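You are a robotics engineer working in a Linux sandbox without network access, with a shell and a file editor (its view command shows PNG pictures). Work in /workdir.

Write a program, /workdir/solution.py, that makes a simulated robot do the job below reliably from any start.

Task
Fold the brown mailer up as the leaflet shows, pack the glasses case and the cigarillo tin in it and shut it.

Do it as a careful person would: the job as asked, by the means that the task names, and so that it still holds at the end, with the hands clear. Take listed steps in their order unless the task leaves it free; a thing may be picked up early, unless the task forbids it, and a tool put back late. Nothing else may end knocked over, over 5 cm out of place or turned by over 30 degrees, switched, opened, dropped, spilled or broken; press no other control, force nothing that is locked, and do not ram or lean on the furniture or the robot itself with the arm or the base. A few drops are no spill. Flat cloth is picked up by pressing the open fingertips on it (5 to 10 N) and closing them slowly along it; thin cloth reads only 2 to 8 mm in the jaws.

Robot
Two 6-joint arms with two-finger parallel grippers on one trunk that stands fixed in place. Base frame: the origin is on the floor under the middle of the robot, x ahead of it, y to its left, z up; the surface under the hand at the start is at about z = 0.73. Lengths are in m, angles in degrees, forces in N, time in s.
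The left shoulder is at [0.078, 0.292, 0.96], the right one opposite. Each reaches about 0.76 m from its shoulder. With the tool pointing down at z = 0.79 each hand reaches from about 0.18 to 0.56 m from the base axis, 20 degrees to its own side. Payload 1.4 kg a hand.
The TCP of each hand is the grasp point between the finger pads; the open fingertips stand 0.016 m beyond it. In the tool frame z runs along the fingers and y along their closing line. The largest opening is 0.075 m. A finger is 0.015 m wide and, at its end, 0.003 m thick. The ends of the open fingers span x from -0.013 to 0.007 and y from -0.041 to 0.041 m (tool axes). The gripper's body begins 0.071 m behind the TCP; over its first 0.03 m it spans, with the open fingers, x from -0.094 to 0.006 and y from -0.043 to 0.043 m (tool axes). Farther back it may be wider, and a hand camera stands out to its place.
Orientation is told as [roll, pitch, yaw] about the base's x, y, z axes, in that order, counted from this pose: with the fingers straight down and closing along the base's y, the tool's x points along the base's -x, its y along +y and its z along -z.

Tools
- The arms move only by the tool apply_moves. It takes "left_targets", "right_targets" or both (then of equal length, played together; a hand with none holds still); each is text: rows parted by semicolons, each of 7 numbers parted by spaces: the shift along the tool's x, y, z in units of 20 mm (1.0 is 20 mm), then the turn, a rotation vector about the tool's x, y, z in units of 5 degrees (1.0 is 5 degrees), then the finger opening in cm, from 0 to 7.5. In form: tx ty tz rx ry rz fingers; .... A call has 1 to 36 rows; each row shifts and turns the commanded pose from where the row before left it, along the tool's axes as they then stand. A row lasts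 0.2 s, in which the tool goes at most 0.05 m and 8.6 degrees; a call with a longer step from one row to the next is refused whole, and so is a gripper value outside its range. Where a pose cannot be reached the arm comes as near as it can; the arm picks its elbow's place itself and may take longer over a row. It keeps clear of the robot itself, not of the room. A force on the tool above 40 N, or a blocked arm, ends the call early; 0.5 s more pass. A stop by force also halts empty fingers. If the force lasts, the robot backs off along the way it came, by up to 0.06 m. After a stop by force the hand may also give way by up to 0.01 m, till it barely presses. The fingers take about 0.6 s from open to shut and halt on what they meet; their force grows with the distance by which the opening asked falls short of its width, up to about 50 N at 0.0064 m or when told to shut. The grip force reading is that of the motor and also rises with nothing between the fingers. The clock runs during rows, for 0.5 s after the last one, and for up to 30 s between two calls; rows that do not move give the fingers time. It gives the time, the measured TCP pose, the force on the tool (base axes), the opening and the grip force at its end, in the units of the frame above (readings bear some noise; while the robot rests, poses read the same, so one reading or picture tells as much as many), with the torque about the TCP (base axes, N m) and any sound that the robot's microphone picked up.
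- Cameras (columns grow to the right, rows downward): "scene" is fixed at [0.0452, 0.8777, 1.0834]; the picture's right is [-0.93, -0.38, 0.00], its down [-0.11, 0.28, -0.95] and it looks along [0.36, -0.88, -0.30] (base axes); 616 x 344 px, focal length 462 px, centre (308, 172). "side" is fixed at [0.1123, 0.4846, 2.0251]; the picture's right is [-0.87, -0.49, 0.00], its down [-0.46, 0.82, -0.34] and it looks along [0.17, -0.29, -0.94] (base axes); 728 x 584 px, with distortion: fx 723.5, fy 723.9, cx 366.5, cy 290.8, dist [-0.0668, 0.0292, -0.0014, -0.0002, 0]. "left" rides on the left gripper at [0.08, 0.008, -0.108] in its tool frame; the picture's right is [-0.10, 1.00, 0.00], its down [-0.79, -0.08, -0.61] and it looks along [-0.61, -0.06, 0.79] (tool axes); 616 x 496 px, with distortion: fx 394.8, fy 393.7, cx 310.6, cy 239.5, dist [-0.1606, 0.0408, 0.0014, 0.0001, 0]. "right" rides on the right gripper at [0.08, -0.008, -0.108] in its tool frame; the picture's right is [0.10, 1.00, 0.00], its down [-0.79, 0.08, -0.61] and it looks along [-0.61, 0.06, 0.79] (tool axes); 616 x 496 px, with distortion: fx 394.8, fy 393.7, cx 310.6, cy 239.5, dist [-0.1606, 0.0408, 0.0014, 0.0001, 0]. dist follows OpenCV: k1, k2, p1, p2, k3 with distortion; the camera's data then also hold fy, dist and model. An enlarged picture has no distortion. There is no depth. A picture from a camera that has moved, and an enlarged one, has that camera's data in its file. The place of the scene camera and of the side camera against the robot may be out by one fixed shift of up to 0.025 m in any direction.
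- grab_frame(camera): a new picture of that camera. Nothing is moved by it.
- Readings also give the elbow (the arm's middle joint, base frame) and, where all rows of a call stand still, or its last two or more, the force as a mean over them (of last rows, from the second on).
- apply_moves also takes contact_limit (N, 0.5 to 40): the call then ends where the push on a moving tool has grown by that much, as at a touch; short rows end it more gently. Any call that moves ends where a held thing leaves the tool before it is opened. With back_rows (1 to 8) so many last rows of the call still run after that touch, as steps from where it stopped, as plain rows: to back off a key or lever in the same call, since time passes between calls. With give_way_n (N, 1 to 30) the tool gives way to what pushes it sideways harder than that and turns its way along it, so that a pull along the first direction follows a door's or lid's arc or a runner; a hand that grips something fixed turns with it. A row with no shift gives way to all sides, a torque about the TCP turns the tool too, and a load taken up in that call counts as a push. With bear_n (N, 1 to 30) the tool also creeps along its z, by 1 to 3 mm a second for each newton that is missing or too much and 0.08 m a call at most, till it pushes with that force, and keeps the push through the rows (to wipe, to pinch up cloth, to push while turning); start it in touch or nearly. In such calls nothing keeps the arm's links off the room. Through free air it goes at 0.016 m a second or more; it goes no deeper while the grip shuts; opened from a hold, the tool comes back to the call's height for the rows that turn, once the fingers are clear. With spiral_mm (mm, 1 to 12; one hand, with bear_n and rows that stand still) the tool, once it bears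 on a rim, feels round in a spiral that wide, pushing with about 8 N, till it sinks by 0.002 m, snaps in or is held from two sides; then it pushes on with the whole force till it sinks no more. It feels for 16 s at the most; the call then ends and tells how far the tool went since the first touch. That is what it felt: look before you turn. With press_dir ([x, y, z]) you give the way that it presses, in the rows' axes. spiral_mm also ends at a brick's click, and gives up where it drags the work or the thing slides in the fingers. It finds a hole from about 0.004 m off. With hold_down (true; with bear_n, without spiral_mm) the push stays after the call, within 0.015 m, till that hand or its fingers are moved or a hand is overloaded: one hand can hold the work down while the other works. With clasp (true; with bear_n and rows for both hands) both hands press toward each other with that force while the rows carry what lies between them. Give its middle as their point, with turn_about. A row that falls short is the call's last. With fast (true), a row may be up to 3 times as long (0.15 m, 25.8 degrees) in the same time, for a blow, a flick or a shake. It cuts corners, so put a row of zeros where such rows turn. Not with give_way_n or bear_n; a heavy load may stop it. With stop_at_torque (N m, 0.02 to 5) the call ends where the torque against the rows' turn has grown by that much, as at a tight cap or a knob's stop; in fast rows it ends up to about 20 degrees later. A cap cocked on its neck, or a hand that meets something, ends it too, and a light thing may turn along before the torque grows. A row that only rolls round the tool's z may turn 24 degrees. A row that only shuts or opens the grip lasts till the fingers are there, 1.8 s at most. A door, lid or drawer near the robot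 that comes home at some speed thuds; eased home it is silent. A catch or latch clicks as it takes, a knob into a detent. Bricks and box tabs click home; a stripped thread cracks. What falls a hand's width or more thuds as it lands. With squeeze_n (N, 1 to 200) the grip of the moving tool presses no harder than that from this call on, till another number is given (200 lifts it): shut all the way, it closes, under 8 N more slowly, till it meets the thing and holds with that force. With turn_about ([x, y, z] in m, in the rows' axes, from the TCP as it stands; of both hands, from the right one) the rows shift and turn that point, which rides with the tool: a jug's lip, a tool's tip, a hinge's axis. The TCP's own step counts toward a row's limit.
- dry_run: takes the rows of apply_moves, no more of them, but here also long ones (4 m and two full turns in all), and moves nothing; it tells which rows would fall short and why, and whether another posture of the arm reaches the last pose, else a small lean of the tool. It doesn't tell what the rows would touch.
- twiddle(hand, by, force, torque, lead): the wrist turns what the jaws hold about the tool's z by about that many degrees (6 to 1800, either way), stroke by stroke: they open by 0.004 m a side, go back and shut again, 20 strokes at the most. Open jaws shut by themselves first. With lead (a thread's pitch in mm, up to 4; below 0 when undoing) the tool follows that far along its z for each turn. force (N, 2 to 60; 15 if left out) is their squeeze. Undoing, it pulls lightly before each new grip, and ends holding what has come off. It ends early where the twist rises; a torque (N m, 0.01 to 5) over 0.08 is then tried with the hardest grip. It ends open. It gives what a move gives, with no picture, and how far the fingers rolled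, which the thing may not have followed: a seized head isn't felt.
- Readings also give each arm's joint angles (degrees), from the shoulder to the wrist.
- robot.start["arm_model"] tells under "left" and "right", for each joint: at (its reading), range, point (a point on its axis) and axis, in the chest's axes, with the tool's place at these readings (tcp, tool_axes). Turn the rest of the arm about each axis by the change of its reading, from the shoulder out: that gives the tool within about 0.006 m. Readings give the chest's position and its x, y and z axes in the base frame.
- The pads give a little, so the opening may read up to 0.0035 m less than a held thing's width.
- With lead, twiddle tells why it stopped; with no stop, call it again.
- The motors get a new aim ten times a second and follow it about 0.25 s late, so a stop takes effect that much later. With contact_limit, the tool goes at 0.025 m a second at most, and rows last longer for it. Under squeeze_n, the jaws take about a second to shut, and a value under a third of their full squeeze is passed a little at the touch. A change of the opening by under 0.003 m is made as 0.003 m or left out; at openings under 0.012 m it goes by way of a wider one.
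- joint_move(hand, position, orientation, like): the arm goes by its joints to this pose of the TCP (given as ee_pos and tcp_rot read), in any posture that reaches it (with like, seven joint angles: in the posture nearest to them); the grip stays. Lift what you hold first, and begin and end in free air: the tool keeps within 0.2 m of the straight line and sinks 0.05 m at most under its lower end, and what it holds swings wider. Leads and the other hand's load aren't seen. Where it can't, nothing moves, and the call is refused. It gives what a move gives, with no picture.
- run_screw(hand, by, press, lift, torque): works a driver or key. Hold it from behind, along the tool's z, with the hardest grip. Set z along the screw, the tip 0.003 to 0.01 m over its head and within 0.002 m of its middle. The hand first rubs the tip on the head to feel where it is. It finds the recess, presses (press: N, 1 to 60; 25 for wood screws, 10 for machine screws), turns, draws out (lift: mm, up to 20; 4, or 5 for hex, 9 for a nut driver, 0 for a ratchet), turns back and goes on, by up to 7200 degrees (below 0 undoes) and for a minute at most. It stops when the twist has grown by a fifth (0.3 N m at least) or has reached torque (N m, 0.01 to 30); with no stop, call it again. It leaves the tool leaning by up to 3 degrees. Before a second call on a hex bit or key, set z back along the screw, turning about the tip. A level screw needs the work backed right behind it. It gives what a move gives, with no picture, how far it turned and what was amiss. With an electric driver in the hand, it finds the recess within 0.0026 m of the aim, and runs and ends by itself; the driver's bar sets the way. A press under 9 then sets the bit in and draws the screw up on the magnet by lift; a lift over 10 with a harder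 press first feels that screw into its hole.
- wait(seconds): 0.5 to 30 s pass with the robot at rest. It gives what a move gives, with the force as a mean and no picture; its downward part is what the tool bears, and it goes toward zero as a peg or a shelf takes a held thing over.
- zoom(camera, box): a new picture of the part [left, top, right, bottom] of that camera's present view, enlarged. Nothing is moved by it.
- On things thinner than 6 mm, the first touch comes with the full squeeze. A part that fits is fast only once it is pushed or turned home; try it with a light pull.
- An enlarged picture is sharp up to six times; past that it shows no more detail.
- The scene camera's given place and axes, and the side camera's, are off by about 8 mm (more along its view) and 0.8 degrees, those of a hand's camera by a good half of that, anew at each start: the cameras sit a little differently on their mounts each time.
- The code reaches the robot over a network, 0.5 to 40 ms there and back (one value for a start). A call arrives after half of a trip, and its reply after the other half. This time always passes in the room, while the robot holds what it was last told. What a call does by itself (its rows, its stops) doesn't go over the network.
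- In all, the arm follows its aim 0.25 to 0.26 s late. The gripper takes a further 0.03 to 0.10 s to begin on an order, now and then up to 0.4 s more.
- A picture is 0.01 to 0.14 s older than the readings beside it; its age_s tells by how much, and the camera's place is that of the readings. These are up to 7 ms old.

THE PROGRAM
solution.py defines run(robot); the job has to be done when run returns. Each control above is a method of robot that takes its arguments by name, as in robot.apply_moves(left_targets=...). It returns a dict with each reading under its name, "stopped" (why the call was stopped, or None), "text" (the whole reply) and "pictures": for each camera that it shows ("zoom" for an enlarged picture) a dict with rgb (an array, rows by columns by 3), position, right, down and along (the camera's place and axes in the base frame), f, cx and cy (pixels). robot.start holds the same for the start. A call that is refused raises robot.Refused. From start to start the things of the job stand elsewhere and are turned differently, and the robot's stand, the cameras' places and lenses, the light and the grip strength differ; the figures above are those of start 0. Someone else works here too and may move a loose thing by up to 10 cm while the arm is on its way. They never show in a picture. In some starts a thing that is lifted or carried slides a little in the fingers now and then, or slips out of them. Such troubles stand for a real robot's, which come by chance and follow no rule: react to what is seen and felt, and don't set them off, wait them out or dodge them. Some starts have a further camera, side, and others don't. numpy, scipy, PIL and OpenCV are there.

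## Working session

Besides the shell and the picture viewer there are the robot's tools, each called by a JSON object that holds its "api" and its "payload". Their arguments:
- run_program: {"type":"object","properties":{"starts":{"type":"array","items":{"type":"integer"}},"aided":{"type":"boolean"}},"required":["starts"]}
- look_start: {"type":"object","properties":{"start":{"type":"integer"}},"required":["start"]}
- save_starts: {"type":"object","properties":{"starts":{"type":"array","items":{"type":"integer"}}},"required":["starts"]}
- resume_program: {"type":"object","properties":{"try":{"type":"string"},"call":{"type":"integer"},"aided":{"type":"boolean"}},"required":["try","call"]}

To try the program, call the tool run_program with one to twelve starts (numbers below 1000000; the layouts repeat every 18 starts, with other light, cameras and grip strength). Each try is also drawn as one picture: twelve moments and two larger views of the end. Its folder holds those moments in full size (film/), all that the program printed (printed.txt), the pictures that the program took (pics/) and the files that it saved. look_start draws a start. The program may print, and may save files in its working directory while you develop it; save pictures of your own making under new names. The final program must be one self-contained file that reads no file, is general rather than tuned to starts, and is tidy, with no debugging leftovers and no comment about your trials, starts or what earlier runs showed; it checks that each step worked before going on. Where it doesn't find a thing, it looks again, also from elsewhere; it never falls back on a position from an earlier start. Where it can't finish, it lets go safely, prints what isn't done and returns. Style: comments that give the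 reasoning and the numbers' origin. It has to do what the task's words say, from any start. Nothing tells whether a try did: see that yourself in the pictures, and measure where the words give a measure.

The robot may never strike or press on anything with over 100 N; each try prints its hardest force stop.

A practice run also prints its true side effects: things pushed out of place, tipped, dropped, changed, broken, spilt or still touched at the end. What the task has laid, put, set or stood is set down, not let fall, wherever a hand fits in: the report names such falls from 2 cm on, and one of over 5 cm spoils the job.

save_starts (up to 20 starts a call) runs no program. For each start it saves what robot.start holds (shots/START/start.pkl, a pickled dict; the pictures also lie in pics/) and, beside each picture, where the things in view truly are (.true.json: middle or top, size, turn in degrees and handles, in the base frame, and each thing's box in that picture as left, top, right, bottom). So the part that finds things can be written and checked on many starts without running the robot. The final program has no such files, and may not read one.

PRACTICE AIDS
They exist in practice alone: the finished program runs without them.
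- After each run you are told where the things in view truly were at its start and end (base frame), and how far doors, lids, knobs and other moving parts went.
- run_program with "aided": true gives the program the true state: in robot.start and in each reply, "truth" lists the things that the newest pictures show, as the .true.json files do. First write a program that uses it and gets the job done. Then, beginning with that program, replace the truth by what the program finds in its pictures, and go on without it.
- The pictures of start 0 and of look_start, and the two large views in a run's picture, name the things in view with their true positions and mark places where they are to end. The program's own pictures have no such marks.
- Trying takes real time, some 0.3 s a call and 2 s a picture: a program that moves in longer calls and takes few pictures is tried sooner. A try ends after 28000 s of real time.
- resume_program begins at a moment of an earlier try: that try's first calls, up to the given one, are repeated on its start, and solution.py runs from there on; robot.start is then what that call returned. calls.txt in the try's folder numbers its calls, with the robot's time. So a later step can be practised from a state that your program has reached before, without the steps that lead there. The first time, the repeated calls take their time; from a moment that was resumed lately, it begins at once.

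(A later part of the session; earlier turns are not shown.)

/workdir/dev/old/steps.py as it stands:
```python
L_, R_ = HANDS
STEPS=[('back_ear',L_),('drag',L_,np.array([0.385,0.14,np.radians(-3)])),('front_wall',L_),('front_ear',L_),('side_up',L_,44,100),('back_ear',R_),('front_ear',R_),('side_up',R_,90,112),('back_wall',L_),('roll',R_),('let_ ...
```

```bash
cd /workdir/dev && cat job.py
```

```text
# ---------------------------------------------------------------- looking, holding and sliding

LETTER = {'left': 'L', 'right': 'R'}
LID = ('lid', 'flap', 'wingL', 'wingR')
MOMENT = 1.26  # N mm with which a crease resists, per mm of its length, from the force readings while folding
Flap = namedtuple('Flap', 'names hinge e length width')  # a panel to lift: creases, a point on them, its direction when flat


def lean(yaw=0, pitch=0, roll=0):
    """Hand attitude in the box frame; pitch points the fingers toward the lid, roll toward the left."""
    return turn(U, roll) @ turn(V, -pitch) @ turn(UP, yaw) @ R0


def rise(e, deg):
    """The direction of a panel that lay along e and has risen by deg, and the way in which it folds on."""
    t = np.radians(deg)
    return e * np.cos(t) + UP * np.sin(t), UP * np.cos(t) - e * np.sin(t)


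def few(ways, n=5):
    return [ways[i] for i in np.linspace(0, len(ways) - 1, n).round().astype(int)]


def via(keys, n):
    """n rows evenly along a table of key values."""
    keys = np.array(keys, float)
    return np.column_stack([np.interp(np.linspace(0, len(keys) - 1, n), range(len(keys)), k) for k in keys.T])


class Bench(Rig):
    """What the steps share: finding things, and one hand holding the mailer while the other works."""

    def __init__(self, robot):
        super().__init__(robot)
        self.goods, self.packed, self.rolled = {}, [], []
        self.place = self.table = None

    def angle(self, *names):
        return sum(self.world.angles()[n] for n in names)

    def look(self, slid=1.5, sd=8, **folds):
        """Updates the estimate, given that the mailer may have slid by some mm and that these creases should stand so."""
        world, views = self.world, [self.view(h) for h in HANDS] + [self.close_up()]
        world.expect(sd, **folds)
        x, P, doubted, fits = world.x, world.P, world.doubted, []
        for mm in (slid, 20):
            world.x, world.P, world.doubted = x.copy(), P.copy(), doubted
            world.drift(mm)
            world.update(views)
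            fits.append((world.match(views) - 0.03 * len(fits), world.x, world.P))
            if fits[0][0] > 0.8:
                break
        share, world.x, world.P = max(fits, key=lambda f: f[0])
        if share < 0.55:
            world.x, world.P, world.doubted = x, P, doubted
            raise Lost('the mailer is not where it was')
        return views

    def survey(self):
        """Finds the mailer and the goods from above, trying other vantage points if one of them does not show."""
        views, doubted = [], self.world.doubted
        for spots in ([(0.33, 0.33, -0.12, 1.04, 20), (0.26, 0.33, -0.12, 0.97, 0)],
                      [(0.40, 0.45, -0.30, 1.02, 25), (0.30, 0.18, -0.35, 1.0, 10)]):
            for x, left, right, z, pitch in spots:
                self.move({h: [Way(np.array([x, y, z]), lean(0, pitch), 0)] for h, y in zip(HANDS, (left, right))}, 0.04, 8, rest=2)
                views += [self.view(h) for h in HANDS]
            views.append(self.view('scene'))
            self.world.doubted = doubted
            self.world.locate(views)
            seen = {n: find_goods(self.world, views, n, TABLE + BOARD) for n in GOODS if n not in self.packed}
            self.goods.update({n: pose for n, pose in seen.items() if pose is not None})
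            if self.world.match(views) > 0.55 and all(pose is not None for pose in seen.values()):
                break
        if self.world.match(views) < 0.55:
            raise Lost('the mailer is not to be seen')
        return views

    def calibrate(self):
        """Looks at the flat blank from three attitudes of each hand, which tells the joints' errors apart; maps the table."""
        views = self.survey()
        self.move({'left': [Way(np.array([0.27, 0.5, 0.98]), lean(30), 7.5)], 'right': [Way(np.array([0.3, -0.35, 0.98]), R0, 7.5)]}, 0.04, 8)
        for h, s in SIDE.items():
            arm, home, errors = self.arm[h], self.arm[h].aim, []
            for u, v, z, yaw, tilt in ((60, 100, 150, 0, 0), (30, 120, 100, -55, 20), (60, 60, 100, 50, 10)):
                p = self.to_base([u, s * v, z])
                out = (p - arm.kin.pt[0]) * [1, 1, 0]
                tilt += max(0, np.linalg.norm(out) - 0.42) * 200  # farther out, the hand has to lean to reach
                R = turn(np.cross(out, UP), tilt) @ lean(np.degrees(np.arctan2(out[1], out[0])) + s * yaw)
                self.move({h: [Way(p, R, 7.5)]}, 0.04, 8, rest=2)
                views.append(self.view(h))
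                self.world.update(views[-1:])
                errors.append(views[-1].mount_error(arm.opening))
                if self.world.match(views[-1:]) < 0.5:
                    raise Lost('the mailer is not where it was')
            errors = [e for e in errors if e is not None]
            if errors:
                self.world.observe(self.world.at[h + ' cam'][:3], np.median(errors, 0), 0.0005)
            self.move({h: [home]}, 0.04, 8)
        self.table = self.world.free_table(views)
        self.board = dict(self.goods)

    def working_place(self):
        """Where the flat blank should lie: near the middle of where both arms have room for every step, and clear of other things."""
        flat = [(Rs[EDGE_PANEL] @ EDGE_AT[..., None])[..., 0] + ts[EDGE_PANEL] for Rs, ts in [fold({})]][0]
        flat = flat[flat[:, 0] > -0.065]  # the front wall may overhang the table
        margin = np.where(np.abs(flat[:, 1]) > 0.2, 0.022, 0.012)  # a finger must fit beside each side panel

        def crowding(pose):
            room = sample(self.table, cell(flat @ rotmat(UP * pose[2]).T + [*pose[:2], 0])[None])[0]
            return np.maximum(margin - room, 0).max() + (room == 0).mean()

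        now = self.world.pose
        poses = np.array(list(product(np.arange(0.335, 0.421, 0.005), np.arange(0.09, 0.251, 0.01), np.radians([-8, -5, -2, 1]))))
        cost = np.linalg.norm((poses - [0.38, 0.165, -0.035]) * [1, 0.6, 0.15], axis=1) + 12 * np.array([crowding(p) for p in poses])
        k = np.argsort(cost)[:60]
        on_way = [max(crowding(now + (p - now) * t) for t in (0.4, 0.6, 0.8)) for p in poses[k]]
        return poses[k[np.argmin(cost[k] + 2 * np.array(on_way))]]

    def in_place(self, slackness=1):
        return self.place is None or (np.abs(self.world.pose - self.place) < np.array([0.007, 0.012, 0.055]) * slackness).all()

    def holding(self, h):
        return self.arm[h].aim.force.any()

    def lift_off(self, h, by=0.04):
        aim = self.arm[h].aim
        if self.packed:
            self.let_go(h, 3, 0.05)
        else:
            self.move({h: [slack(aim), slack(aim, by)]})

    def let_go(self, h, grip=4, by=0.08):
        """Opens the jaws, draws the hand back along its fingers, and raises them over the walls."""
        w = slack(self.arm[h].aim)
        self.move({h: [w, w._replace(grip=grip)]}, rest=1)
        out = Way(w.p - w.R[:, 2] * by, w.R, grip)
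        self.move({h: [out, slack(out, max(0, TABLE + 0.1 - (out.p + out.R @ TIP)[2]))]})

    def park(self, h):
        if self.holding(h):
            self.lift_off(h)
        self.travel(h, Way(np.array([0.3, 0.42 if h == 'left' else -0.25, 0.97]), R0, 7.5))

    def holds(self, h, spots):
        """Ways to hold the mailer: shut fingers pressing on its floor or, once that is full, a grip on its front wall."""
        s = SIDE[h]
        if self.packed:
            return [self.way((u, v, 46), lean(yaw, 0, -s * roll), 0, -6 * UP) for u, v in spots for roll in (25, 40, 10) for yaw in (90, -90)]
        leans = [(0, 10, 20), (0, 25, 35), (-30, 20, 30), (-60, 10, 20), (-60, 20, 35), (0, 10, 45), (-30, 35, 20),
                 (-30, 30, 45), (-90, 0, 45), (30, 25, 30), (0, 45, 15), (0, 25, 20), (-30, 20, 15), (0, 25, 5)]
        # 16 N keeps the blank from turning, and leaves room under the robot's stop at 40 N for the joints' friction.
        return [self.way((u, v, 3), lean(s * yaw, pitch, -s * roll), 0, -16 * UP) for u, v in spots for yaw, pitch, roll in leans]

    def carried(self, w, start, end):
        """The way point moved along with the mailer from one pose to another."""
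        D = rotmat(UP * (end[2] - start[2]))
        return Way([*end[:2], 0] + D @ (w.p - [*start[:2], 0]), D @ w.R, w.grip, np.r_[D @ w.force[:3], D @ w.force[3:]])

    def hold(self, h, w):
        planned = self.world.pose
        if self.holding(h):
            self.lift_off(h)
        if self.room(h, [slack(w, 0.03), w]) < 0.005:
            self.park(OTHER[h])
        self.travel(h, slack(w, 0.045)._replace(grip=3) if self.packed else slack(w, 0.03))
        self.look()
        w = self.carried(w, planned, self.world.pose)
        if self.packed:
            self.move({h: [slack(w)._replace(grip=3)]}, 0.015)
            self.move({h: [slack(w)]}, rest=2, squeeze_n=50)
        self.move({h: [slack(w), w]}, 0.01)

    def pair(self, h, options, plan, spots, off=(), enough=0.015, **folds):
        """Picks an option for hand h and a hold near one of the spots for the other hand, so that both have room, and takes the hold.

        folds tells how far the work will swing its panels, which the holding hand must keep clear of."""
        g = OTHER[h]
        if self.holding(h):
            self.lift_off(h)
        now = self.arm[g].aim
        if self.holding(g) and np.linalg.norm(self.to_box(now.p + now.R @ TIP)[:2] - spots, axis=1).min() < 15:
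            for option in options[:9]:
                if self.room(h, plan(option), off=off) > 0.006:
                    return option
        stages = [{}] + [{n: deg * k for n, deg in folds.items()} for k in np.linspace(0.12, 1, 8) if folds]
        holds = []
        for w in self.holds(g, spots):
            body = self.sweep(g, [w])
            if body.spare > 0:
                upper = body.true[body.true[:, 2] > TABLE + 0.03]
                if all(self.world.off_card(upper, NAMES[2 if self.packed else 1:], **f) > 0.002 for f in stages):
                    holds.append((w, body))
        best = (-0.006, None, None)
        for option in options:
            mine = self.sweep(h, plan(option), off)
            for w, body in holds if mine.spare > best[0] else ():
                best = max(best, (min(mine.spare, body.spare + 0.005, gap(mine, body), 0.016), option, w), key=lambda b: b[0])
            if best[0] > enough:
                break
        if best[1] is None:
            raise Halt('there is no room for both arms')
        self.hold(g, best[2])
        return best[1]

    def work(self, h, ways, step, rest=0):
        """Hand h pushes along these way points while the holding hand leans against each push; the table takes the rest."""
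        ways, hold = fill(self.arm[h].aim, ways, step, 7), self.arm[OTHER[h]].aim
        forces = [-(0.8 if self.packed else 0.5) * w.force[:3] * [1, 1, 0] + hold.force[:3] * UP for w in ways]
        braced = [hold._replace(force=np.r_[f, np.cross(hold.R @ TIP, f)]) for f in forces]
        self.move({h: ways, OTHER[h]: braced}, 0.05, 8, rest=rest)

    def on_ear(self, h, wall, pitch, grip=0, force=(0, 0, 0)):
        """Astride the standing back ear, with the back wall risen by so many degrees."""
        r, t = rise(U, wall)
        return self.way([59, SIDE[h] * 95, 1.5] + r * 33 + t * 26, lean(0, pitch), grip, force)

    def slide(self, ways):
        """Moves the hands, one of which grips the mailer, so that it comes to its place."""
        now = self.world.pose
        self.move({h: [self.carried(w, now, p) for p in np.linspace(now, self.place, 5)] for h, w in ways.items()}, 0.012, 3)
        for h in ways:
            self.settle(h)
        self.world.x[self.world.at['box']] = self.place

    def drag(self):
        """Slides the mailer to its place: by the left back ear while that is free, else by the front wall."""
        h, now = 'left', self.world.pose
        self.park('right')
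        if self.holding(h):
            self.lift_off(h)

        def handle(o, grip=0):
            if self.rolled:
                return self.way((-59, 30, 46), lean(o[1], 0, -o[0]), grip, -UP)
            return self.on_ear(h, self.angle('back'), o[0], grip, -UP)

        o = self.best(h, list(product((0, 12, 24, -12, 36), (90, -90))),
                      lambda o: [self.carried(handle(o), now, p) for p in np.linspace(now, self.place, 5)])
        self.travel(h, slack(handle(o, 4), 0.045))
        self.look()
        self.move({h: [slack(handle(o, 4))]}, 0.015)
        self.move({h: [slack(handle(o))]}, rest=2, squeeze_n=50)
        self.gripped(h, 0.003)
        self.slide({h: handle(o)})
        self.let_go(h, by=0.05)
        self.look(8)

    def gripped(self, h, width, more=0.005):
        """The pads give by up to 3.5 mm, but empty jaws read under 1 mm."""
        if not max(width - 0.006, 0.0008) < self.arm[h].opening < width + more:
            raise Halt('the %s hand has missed its grip' % h)
```

```bash
cd /workdir/dev && sed -n 1,290p steps.py
```

```text
# ---------------------------------------------------------------- the steps

class Job(Bench):
    """A crease keeps about 0.56 of the angle to which it was bent and held, so 90 degrees take some 155."""

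    def edge_lift(self, P, R):
        """Way points that lift a flat panel by friction, one open finger's pad pressed against its cut edge: near, bite, lift, off."""
        c, e, L = P.hinge, P.e, P.length
        need = MOMENT * P.width / L
        # Friction (0.5) must carry the lift with some to spare. A side panel gets less, or its other creases would buckle.
        press, top = (1 + 3 * need, 50) if len(P.names) == 1 else (5, 70)

        def at(r, z, force=(0, 0, 0)):
            return self.way(c + e * r + UP * z, R, 7.5, force, np.sign(R[:, 1] @ e))

        lift = []
        for deg in range(5, top + 1, 5):
            r, t = rise(e, deg)
            lift.append(at(L * r @ e, L * r[2], t * need * min(1, deg / 20) - r * press * (1 - deg / 150)))
        bite = [at(L + 6, 0, -3 * UP), at(L, 0, -4.5 * e - 1.5 * UP), at(L, 0, -press * e)]
        return [at(L + 7, 30), at(L + 6, 8)], bite, lift, [at(L * r @ e + 10, L * r[2] + 2), at(L + 9, L * 0.6)]

    def raise_edge(self, h, P, R):
        """Leaves the panel standing some 17 degrees high, enough to get a finger behind it."""
        near = self.edge_lift(P, R)[0]
        self.travel(h, near[0])
        self.move({h: near[1:]}, 0.012)
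        self.look()
        near, bite, lift, off = self.edge_lift(P, R)
        self.move({h: near[1:]})
        self.settle(h)
        self.move({h: bite[:1]}, 0.004)
        self.move({h: bite[1:2]}, 0.003)
        self.work(h, bite[2:] + lift, 0.006)
        self.work(h, off, 0.01)
        self.look(3, **{P.names[0]: 18})
        if self.angle(*P.names) < 8:
            raise Halt('the panel did not come up')

    def push(self, hinge, e, length, deg, need, R, grip, drop=12, press=2.2):
        """The outer finger's pad against the back of a panel that stands at deg, overlapping its edge by drop mm.

        While the panel is low, the finger also presses toward the crease so as not to slip off."""
        r, t = rise(e, deg)
        across = np.cross(e, UP)
        down = unit(R[:, 2] - across * (R[:, 2] @ across))
        tip = r * length + down * min(drop, length * r[2] - 4) if down @ t < 0 else r * (length - drop)
        force = need * (t - r * np.interp(deg, (20, 45, 90), (press, 0.6 * press, 0)))
        return self.way(hinge + UP * 1.5 + tip - t * 1.5, R, grip, force, np.sign(R[:, 1] @ e))

    def push_over(self, h, P, R, ways, step, rest):
        """Gets behind the panel, raising it first if it lies flat, and pushes it along ways(), which starts from its angle."""
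        lies_flat = self.angle(*P.names) < 10
        if lies_flat:
            self.raise_edge(h, P, R)
        path = ways()
        first = self.nudged(path[0], P.e * 10)
        if lies_flat:
            self.move({h: [slack(first, 0.02)]}, 0.015)
        else:
            self.travel(h, slack(first, 0.02))
        self.move({h: [first]}, 0.015)
        self.work(h, path, step, rest)
        return path

    def crease_flat(self, h, panel, attitude, options, top, spots, **also):
        """Folds a panel of the flat blank over to top degrees. An option is (place, lean along the crease, tilt, opening)."""
        name = panel(options[0]).names[0]

        def over(o, start):
            P = panel(o)
            need = MOMENT * P.width / (P.length - 8)
            # The front wall's flat ears land on the side panels at the end and have to bend too.
            last, press = (2.6, 1.6) if name == 'front' else (1, 2)
            return [self.push(P.hinge, P.e, P.length, deg, need * np.interp(deg, (start, start + 18, 130, 150), (0.3, 1, 1, last)),
                              attitude(o, o[2]), o[3], press=press) for deg in np.linspace(start, top, 24)]

        def plan(o):
            near, bite, lift, _ = self.edge_lift(panel(o), attitude(o, 7))
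            return [near[1], bite[2], lift[-1]] + few(over(o, 20))

        o = self.pair(h, options, plan, spots, **{name: top})
        self.push_over(h, panel(o), attitude(o, 7), lambda: over(o, self.angle(name)), 0.007, 12)
        back = [slack(w) for w in over(o, 0.6 * top - 15)[::-4]]
        self.work(h, back + [slack(back[-1], 0.04)], 0.015)
        self.look(3, **{name: 86}, **also)

    def back_ear(self, h):
        s = SIDE[h]
        self.crease_flat(h, lambda o: Flap(['bear' + LETTER[h]], np.array([o[0], s * 95, 0]), s * V, 54.3, 62),
                         lambda o, tilt: lean(0, o[1], -s * tilt), list(product([88], (0, 12, 24, 36), (10, 25, 40), [3])),
                         150, [(30, -s * 20), (30, -s * 50), (10, -s * 50)])

    def front_wall(self, h):
        s = SIDE[h]
        self.crease_flat(h, lambda o: Flap(['front'], np.array([-59, s * o[0], 0]), -U, 68, 190),
                         lambda o, tilt: turn(V, -tilt) @ lean(s * 90, 0, -s * o[1]),
                         [(v, roll, 7, grip) for roll in (0, 12, 24) for v in (30, 45) for grip in (7.5, 5)],
                         157, [(28, 0), (28, -s * 15)], fearL=-16, fearR=-16)

    def on_panel(self, name, uv, along, edge, grip, force=(0, 0, 0), tip=None, **folds):
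        """The jaws astride a panel, folded as given: fingertips at uv, fingers along and straight edge facing these ways of the blank."""
        R, t = [a[NAMES.index(name)] for a in fold({**self.world.angles(), **folds})]
        z = unit(along)
        x = unit(edge - z * (z @ edge))
        return self.way(R @ [*uv, 0] + t * 1000, R @ np.column_stack([x, np.cross(z, x), z]), grip, force, tip=tip)

    def front_ear(self, h):
        """Grips the ear of the standing front wall and turns it in. An option is (slant, how far the hand is turned at first)."""
        s, name = SIDE[h], 'fear' + LETTER[h]

        def at(o, deg, grip=0, wall=85):
            return self.on_panel(name, (-98, s * 130), turn(UP, s * o[0]) @ U, -s * V, grip, **{'front': wall, name: deg})

        def astride(o, deg, wall, spare=0, push=0):
            """The hand is turned to o[1] already; its nearer pad lies spare mm from the end of the ear, which stands at deg."""
            w, behind = at(o, o[1], 0, wall), np.radians(o[1] - deg)
            grip = min(7.5, 4 + (o[1] - ear) * 0.07)
            off = w.R[:, 1] * np.sign(w.R[:, 1] @ (at(o, o[1] - 10, 0, wall).p - w.p))
            shift = w.R[:, 0] * max(0, 46 - 54 * np.cos(behind)) + off * (54 * np.sin(behind) + 1.5 + spare - grip * 5) - UP * 10
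            return Way(w.p + shift / 1000, w.R, grip, np.r_[-off * push, np.cross(w.R @ TIP, -off * push) * 0.5])

        def open_round(o):
            return astride(o, ear, self.angle('front'), np.interp(o[1] - ear, (0, 35), (18, 7)))

        ear = self.angle(name)
        options = [(slant, ear + ahead) for ahead in (0, 20, 35, 50, 62, 72) for slant in (0, -15, 15, -30, 30)]
        o = self.pair(h, options, lambda o: [open_round(o), at(o, 55), at(o, 100), at(o, 153)],
                      [(30, -s * 20), (30, -s * 50), (10, -s * 50)], **{name: 153})
        self.travel(h, slack(open_round(o), 0.05))
        self.look()
        ear = self.angle(name)
        self.move({h: [open_round(o)]})
        wall = 91  # a little inward: any pull outward would undo the front wall's crease
        drawn = [astride(o, deg, wall, 0, 2.5) for deg in np.arange(ear, o[1] - 22, 7)]
        self.move({h: drawn + [at(o, o[1], self.arm[h].aim.grip, wall), at(o, o[1], 0, wall)]}, 0.01, rest=2, squeeze_n=20)
        self.gripped(h, 0.003, 0.015)  # the ear may still lie slantwise in the jaws
        self.move({h: [at(o, deg, 0, wall) for deg in np.arange(153, o[1], -8)[::-1]]}, deg=8.3, rest=12)
        self.move({h: [at(o, deg, 0, wall) for deg in range(140, 89, -10)] + [at(o, 90, 2, wall)]}, rest=1)
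        self.lift_off(h, 0.05)
        self.look(3, **{name: 85})

    def inner_hinge(self, h, u, outer, hook):
        """Where the inner wall turns, with the hook's bend shared alike by the two creases of the top strip."""
        e = SIDE[h] * V
        return U * u + e * 98.2 + rise(e, outer)[0] * 68.1 + rise(e, outer + hook / 2)[0] * 6.7

    def side_up(self, h, outer, hook):
        """Creases a side: the outer wall up to one angle, then the hook (top strip and inner wall) over to the other."""
        s, n = SIDE[h], LETTER[h]
        P = Flap(['top' + n, 'inner' + n], np.array([-5, s * 170, 0]), s * V, 68.3, 112)

        def path(o):
            now = self.angle('outer' + n), max(self.angle(*P.names), 18)
            keys = [now, (5, 45), (0.3 * outer, 55), (0.55 * outer, 55), (0.83 * outer, 55), (outer, 65), (outer, 90), (outer, hook)]
            return [self.push(self.inner_hinge(h, -5, A, K), s * V, 65.3, A + K, 1.8, lean(0, o[0], -s * o[1]), 3, 15, 2.5)
                    for A, K in via(np.maximum(keys, now), 29)]

        def plan(o):
            near, bite, lift, _ = self.edge_lift(P, lean(0, o[0], -s * 7))
            return [near[1], bite[2], lift[-1]] + few(path(o))

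        o = self.pair(h, list(product((0, 12, 24, 36), (15, 30))), plan, [(10, -s * 30), (10, -s * 55), (-12, -s * 20), (-12, -s * 45)])
        ways = self.push_over(h, P, lean(0, o[0], -s * 7), lambda: path(o), 0.01, 8)
        self.work(h, [slack(w, 0.003) for w in ways[:12:-3]] + [slack(ways[13], 0.05)], 0.015)
        self.world.expect(3, **{'inner' + n: 8})
        self.look(3, **{'outer' + n: 0.54 * outer, 'top' + n: 0.43 * hook})

    def back_wall(self, h):
        """Swings the back wall up by its ear, in strokes since the hand can pitch only so far, and keeps it pressed down there."""
        s, g = SIDE[h], OTHER[h]

        def stroke(start, pitch):
            end = min(94, start + 48 - pitch)
            return [self.on_ear(h, deg, 48 - end + deg, 0, -UP * np.interp(deg, (55, 90), (0, 6))) for deg in np.linspace(start, end, 9)], end

        for n in range(6):
            start = self.angle('back')
            pitch = self.pair(h, [p for p in (-20, -12, -4, 4, 12, 20) if p > min(start - 56, 19)], lambda p: few(stroke(start, p)[0], 3),
                              [(-10, -s * 10), (10, -s * 20), (-20, -s * 30)], back=90)
            astride = slack(stroke(start, pitch)[0][0])._replace(grip=3)
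            if np.linalg.norm(astride.p - self.arm[h].aim.p) > 0.03:
                self.travel(h, slack(astride, 0.045)._replace(grip=4))
                self.look()
            ways, end = stroke(start, pitch)
            self.move({h: [slack(ways[0])._replace(grip=3)]}, 0.015)
            self.move({h: [slack(ways[0])]}, rest=2, squeeze_n=50)
            self.gripped(h, 0.003)
            if start > 18:  # the lid is off the table, so the mailer now fits where the last steps need it
                self.place = FINAL_PLACE + [max(0, min(self.place[0] - FINAL_PLACE[0], 0.01)), 0, 0]
            if not self.in_place():
                hold, was = self.arm[g].aim, self.world.pose
                self.lift_off(g, 0.02)
                self.slide({h: slack(ways[0]), g: self.arm[g].aim})
                self.look(8, 4, back=start)
                hold = self.carried(hold, was, self.world.pose)
                self.move({g: [slack(hold), hold]}, 0.01)
                ways = stroke(start, pitch)[0]
            self.move({h: ways}, rest=3)
            if end > 88:
                break
            back = ways[::-1][:1 + int(8 * 24 / (end - start))]
            self.move({h: back + [slack(back[-1])._replace(grip=3)]}, rest=1)
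            self.look(3, back=0.37 * end)
        else:
            raise Halt('the back wall does not stay up')
        self.move({h: [self.on_ear(h, 91, 45, 0, -10 * UP)]})
        self.lift_off(g, 0.11)
        self.look(3, 5, back=89)

    def roll(self, h):
        """Rolls a side wall over its two ears with the corner in the open jaws, pinches it, and presses its tabs home."""
        s, n = SIDE[h], LETTER[h]
        e, outer, hook = s * V, self.angle('outer' + n), self.angle('top' + n, 'inner' + n)

        def at(u, pitch, v, z, tilt, grip, inward, down):
            return self.way((u, s * v, z), lean(0, pitch, -s * tilt), grip, -e * inward - UP * down, s)

        def swing(o):
            """The inner finger leads the hook over the ears, the outer one brings the wall up behind it."""
            ways, low = [], min(outer, 60)
            for a in np.linspace(low - 10, 82, 14):
                k, r, need = [np.interp(a, (low, low + 17, 82), x) for x in ((hook, hook + 8, max(70, hook + 8)), (22, 22, 28), (0.3, 2, 2.7))]
                along, t = rise(e, a + k)
                p = self.inner_hinge(h, 0, a, 10) + UP * 1.5 + along * r - t * 1.5
                span = np.clip(p[2] - 30, 0, 42)
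                ways.append(at(*o, p @ e + span, p[2] - span, 45, span / 7, -need * t @ e, -need * t[2]))
            return ways

        def close(o):
            keys = [(*o, 47, 45, 6, 2.5, 2), (*o, 48, 30, 5.4, 3, 2.5), (*o, 47, 15, 4.8, 3, 3),
                    (22, 44, 43, 5, 4, 2.5, 4), (26, 47, 36, 0, 3.2, 2, 4), (26, 47, 30, 0, 2.4, 1, 2)]
            return [at(u, pitch, 99.7, *k) for u, pitch, *k in via(keys, 16)]

        def heel(z, grip, down=0):
            """At a pitch of 47 degrees the gripper's heel reaches the wall's ridge while the fingers still pinch its foot."""
            return self.way((-36, s * 94.8, z), lean(0, 47), grip, -down * UP, tip=HEEL)

        def plan(o):
            return few(swing(o), 3) + few(close(o), 3) + [heel(70, 0, 14)]

        options = [(15, 40), (20, 46), (5, 32)]
        if self.rolled:
            o = self.pair(h, options, plan, [(-10, -s * 30), (-10, -s * 50), (10, -s * 40)], LID)
        else:  # the other hand holds the back wall
            o = self.best(h, options, plan, off=LID)
        self.travel(h, slack(swing(o)[0], 0.02))
        self.look()
        self.move({h: swing(o) + close(o)}, 0.01)
        self.heard = ''
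        for _ in range(3):
            self.move({h: [heel(86, 1.6), heel(90, 0)]}, rest=4, squeeze_n=50)
            for down in (3, 10):
                if self.arm[h].opening < 0.0105 and 'click' not in self.heard:  # two walls and an ear are 9 mm
                    self.move({h: [heel(73, 0, down)]}, 0.005, rest=2, squeeze_n=5)  # the light pinch keeps the tabs over the slots
            if 'click' in self.heard:
                break
        clicked = 'click' in self.heard
        self.let_go(h)
        self.look(5, 1 if clicked else 20, **{k + n: 90 if clicked else 65 for k in ('outer', 'top', 'inner')}, **{'fear' + n: 90, 'bear' + n: 90})
        if not clicked and self.angle('outer' + n, 'top' + n, 'inner' + n) < 260:
            raise Halt('the tabs did not click')
        self.rolled.append(h)

    def first_side(self):
        if self.angle('back') < 80 or not self.holding('left'):
            self.back_wall('left')
        self.roll('right')
        self.let_go('left')
        self.look(3, 3, back=89, bearL=self.angle('bearL'))

    def pack(self, name):
        """Lays the thing lengthwise in the middle of the box, on what is in it already."""
        h, size = 'right', GOODS[name][0]
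        width, level = size[1] * 100, TABLE + 2 * HALF + sum(GOODS[n][0][2] for n in self.packed)

        def jaws(pose, floor, end, slant, grip):
            """Across its width, slanting toward one end so that the box's walls are missed; the tips 3 mm above what it lies on."""
            R = rotmat(UP * (pose[2] + np.pi * end)) @ lean(0, slant)
            return Way([*pose[:2], floor + 0.003] + unit(R[:, 0] * [1, 1, 0]) * 0.002 - R @ (TIP + [0.005, 0, 0]), R, grip)

        def pick(o):
            return jaws(self.goods[name], floor, *o, 7.5)

        def put(o, grip=0, up=0):
            return slack(jaws([*self.to_base([-2, 0, 0])[:2], self.world.pose[2] + np.pi / 2], level, 0, o[1], grip), up)

        self.park('left')
```

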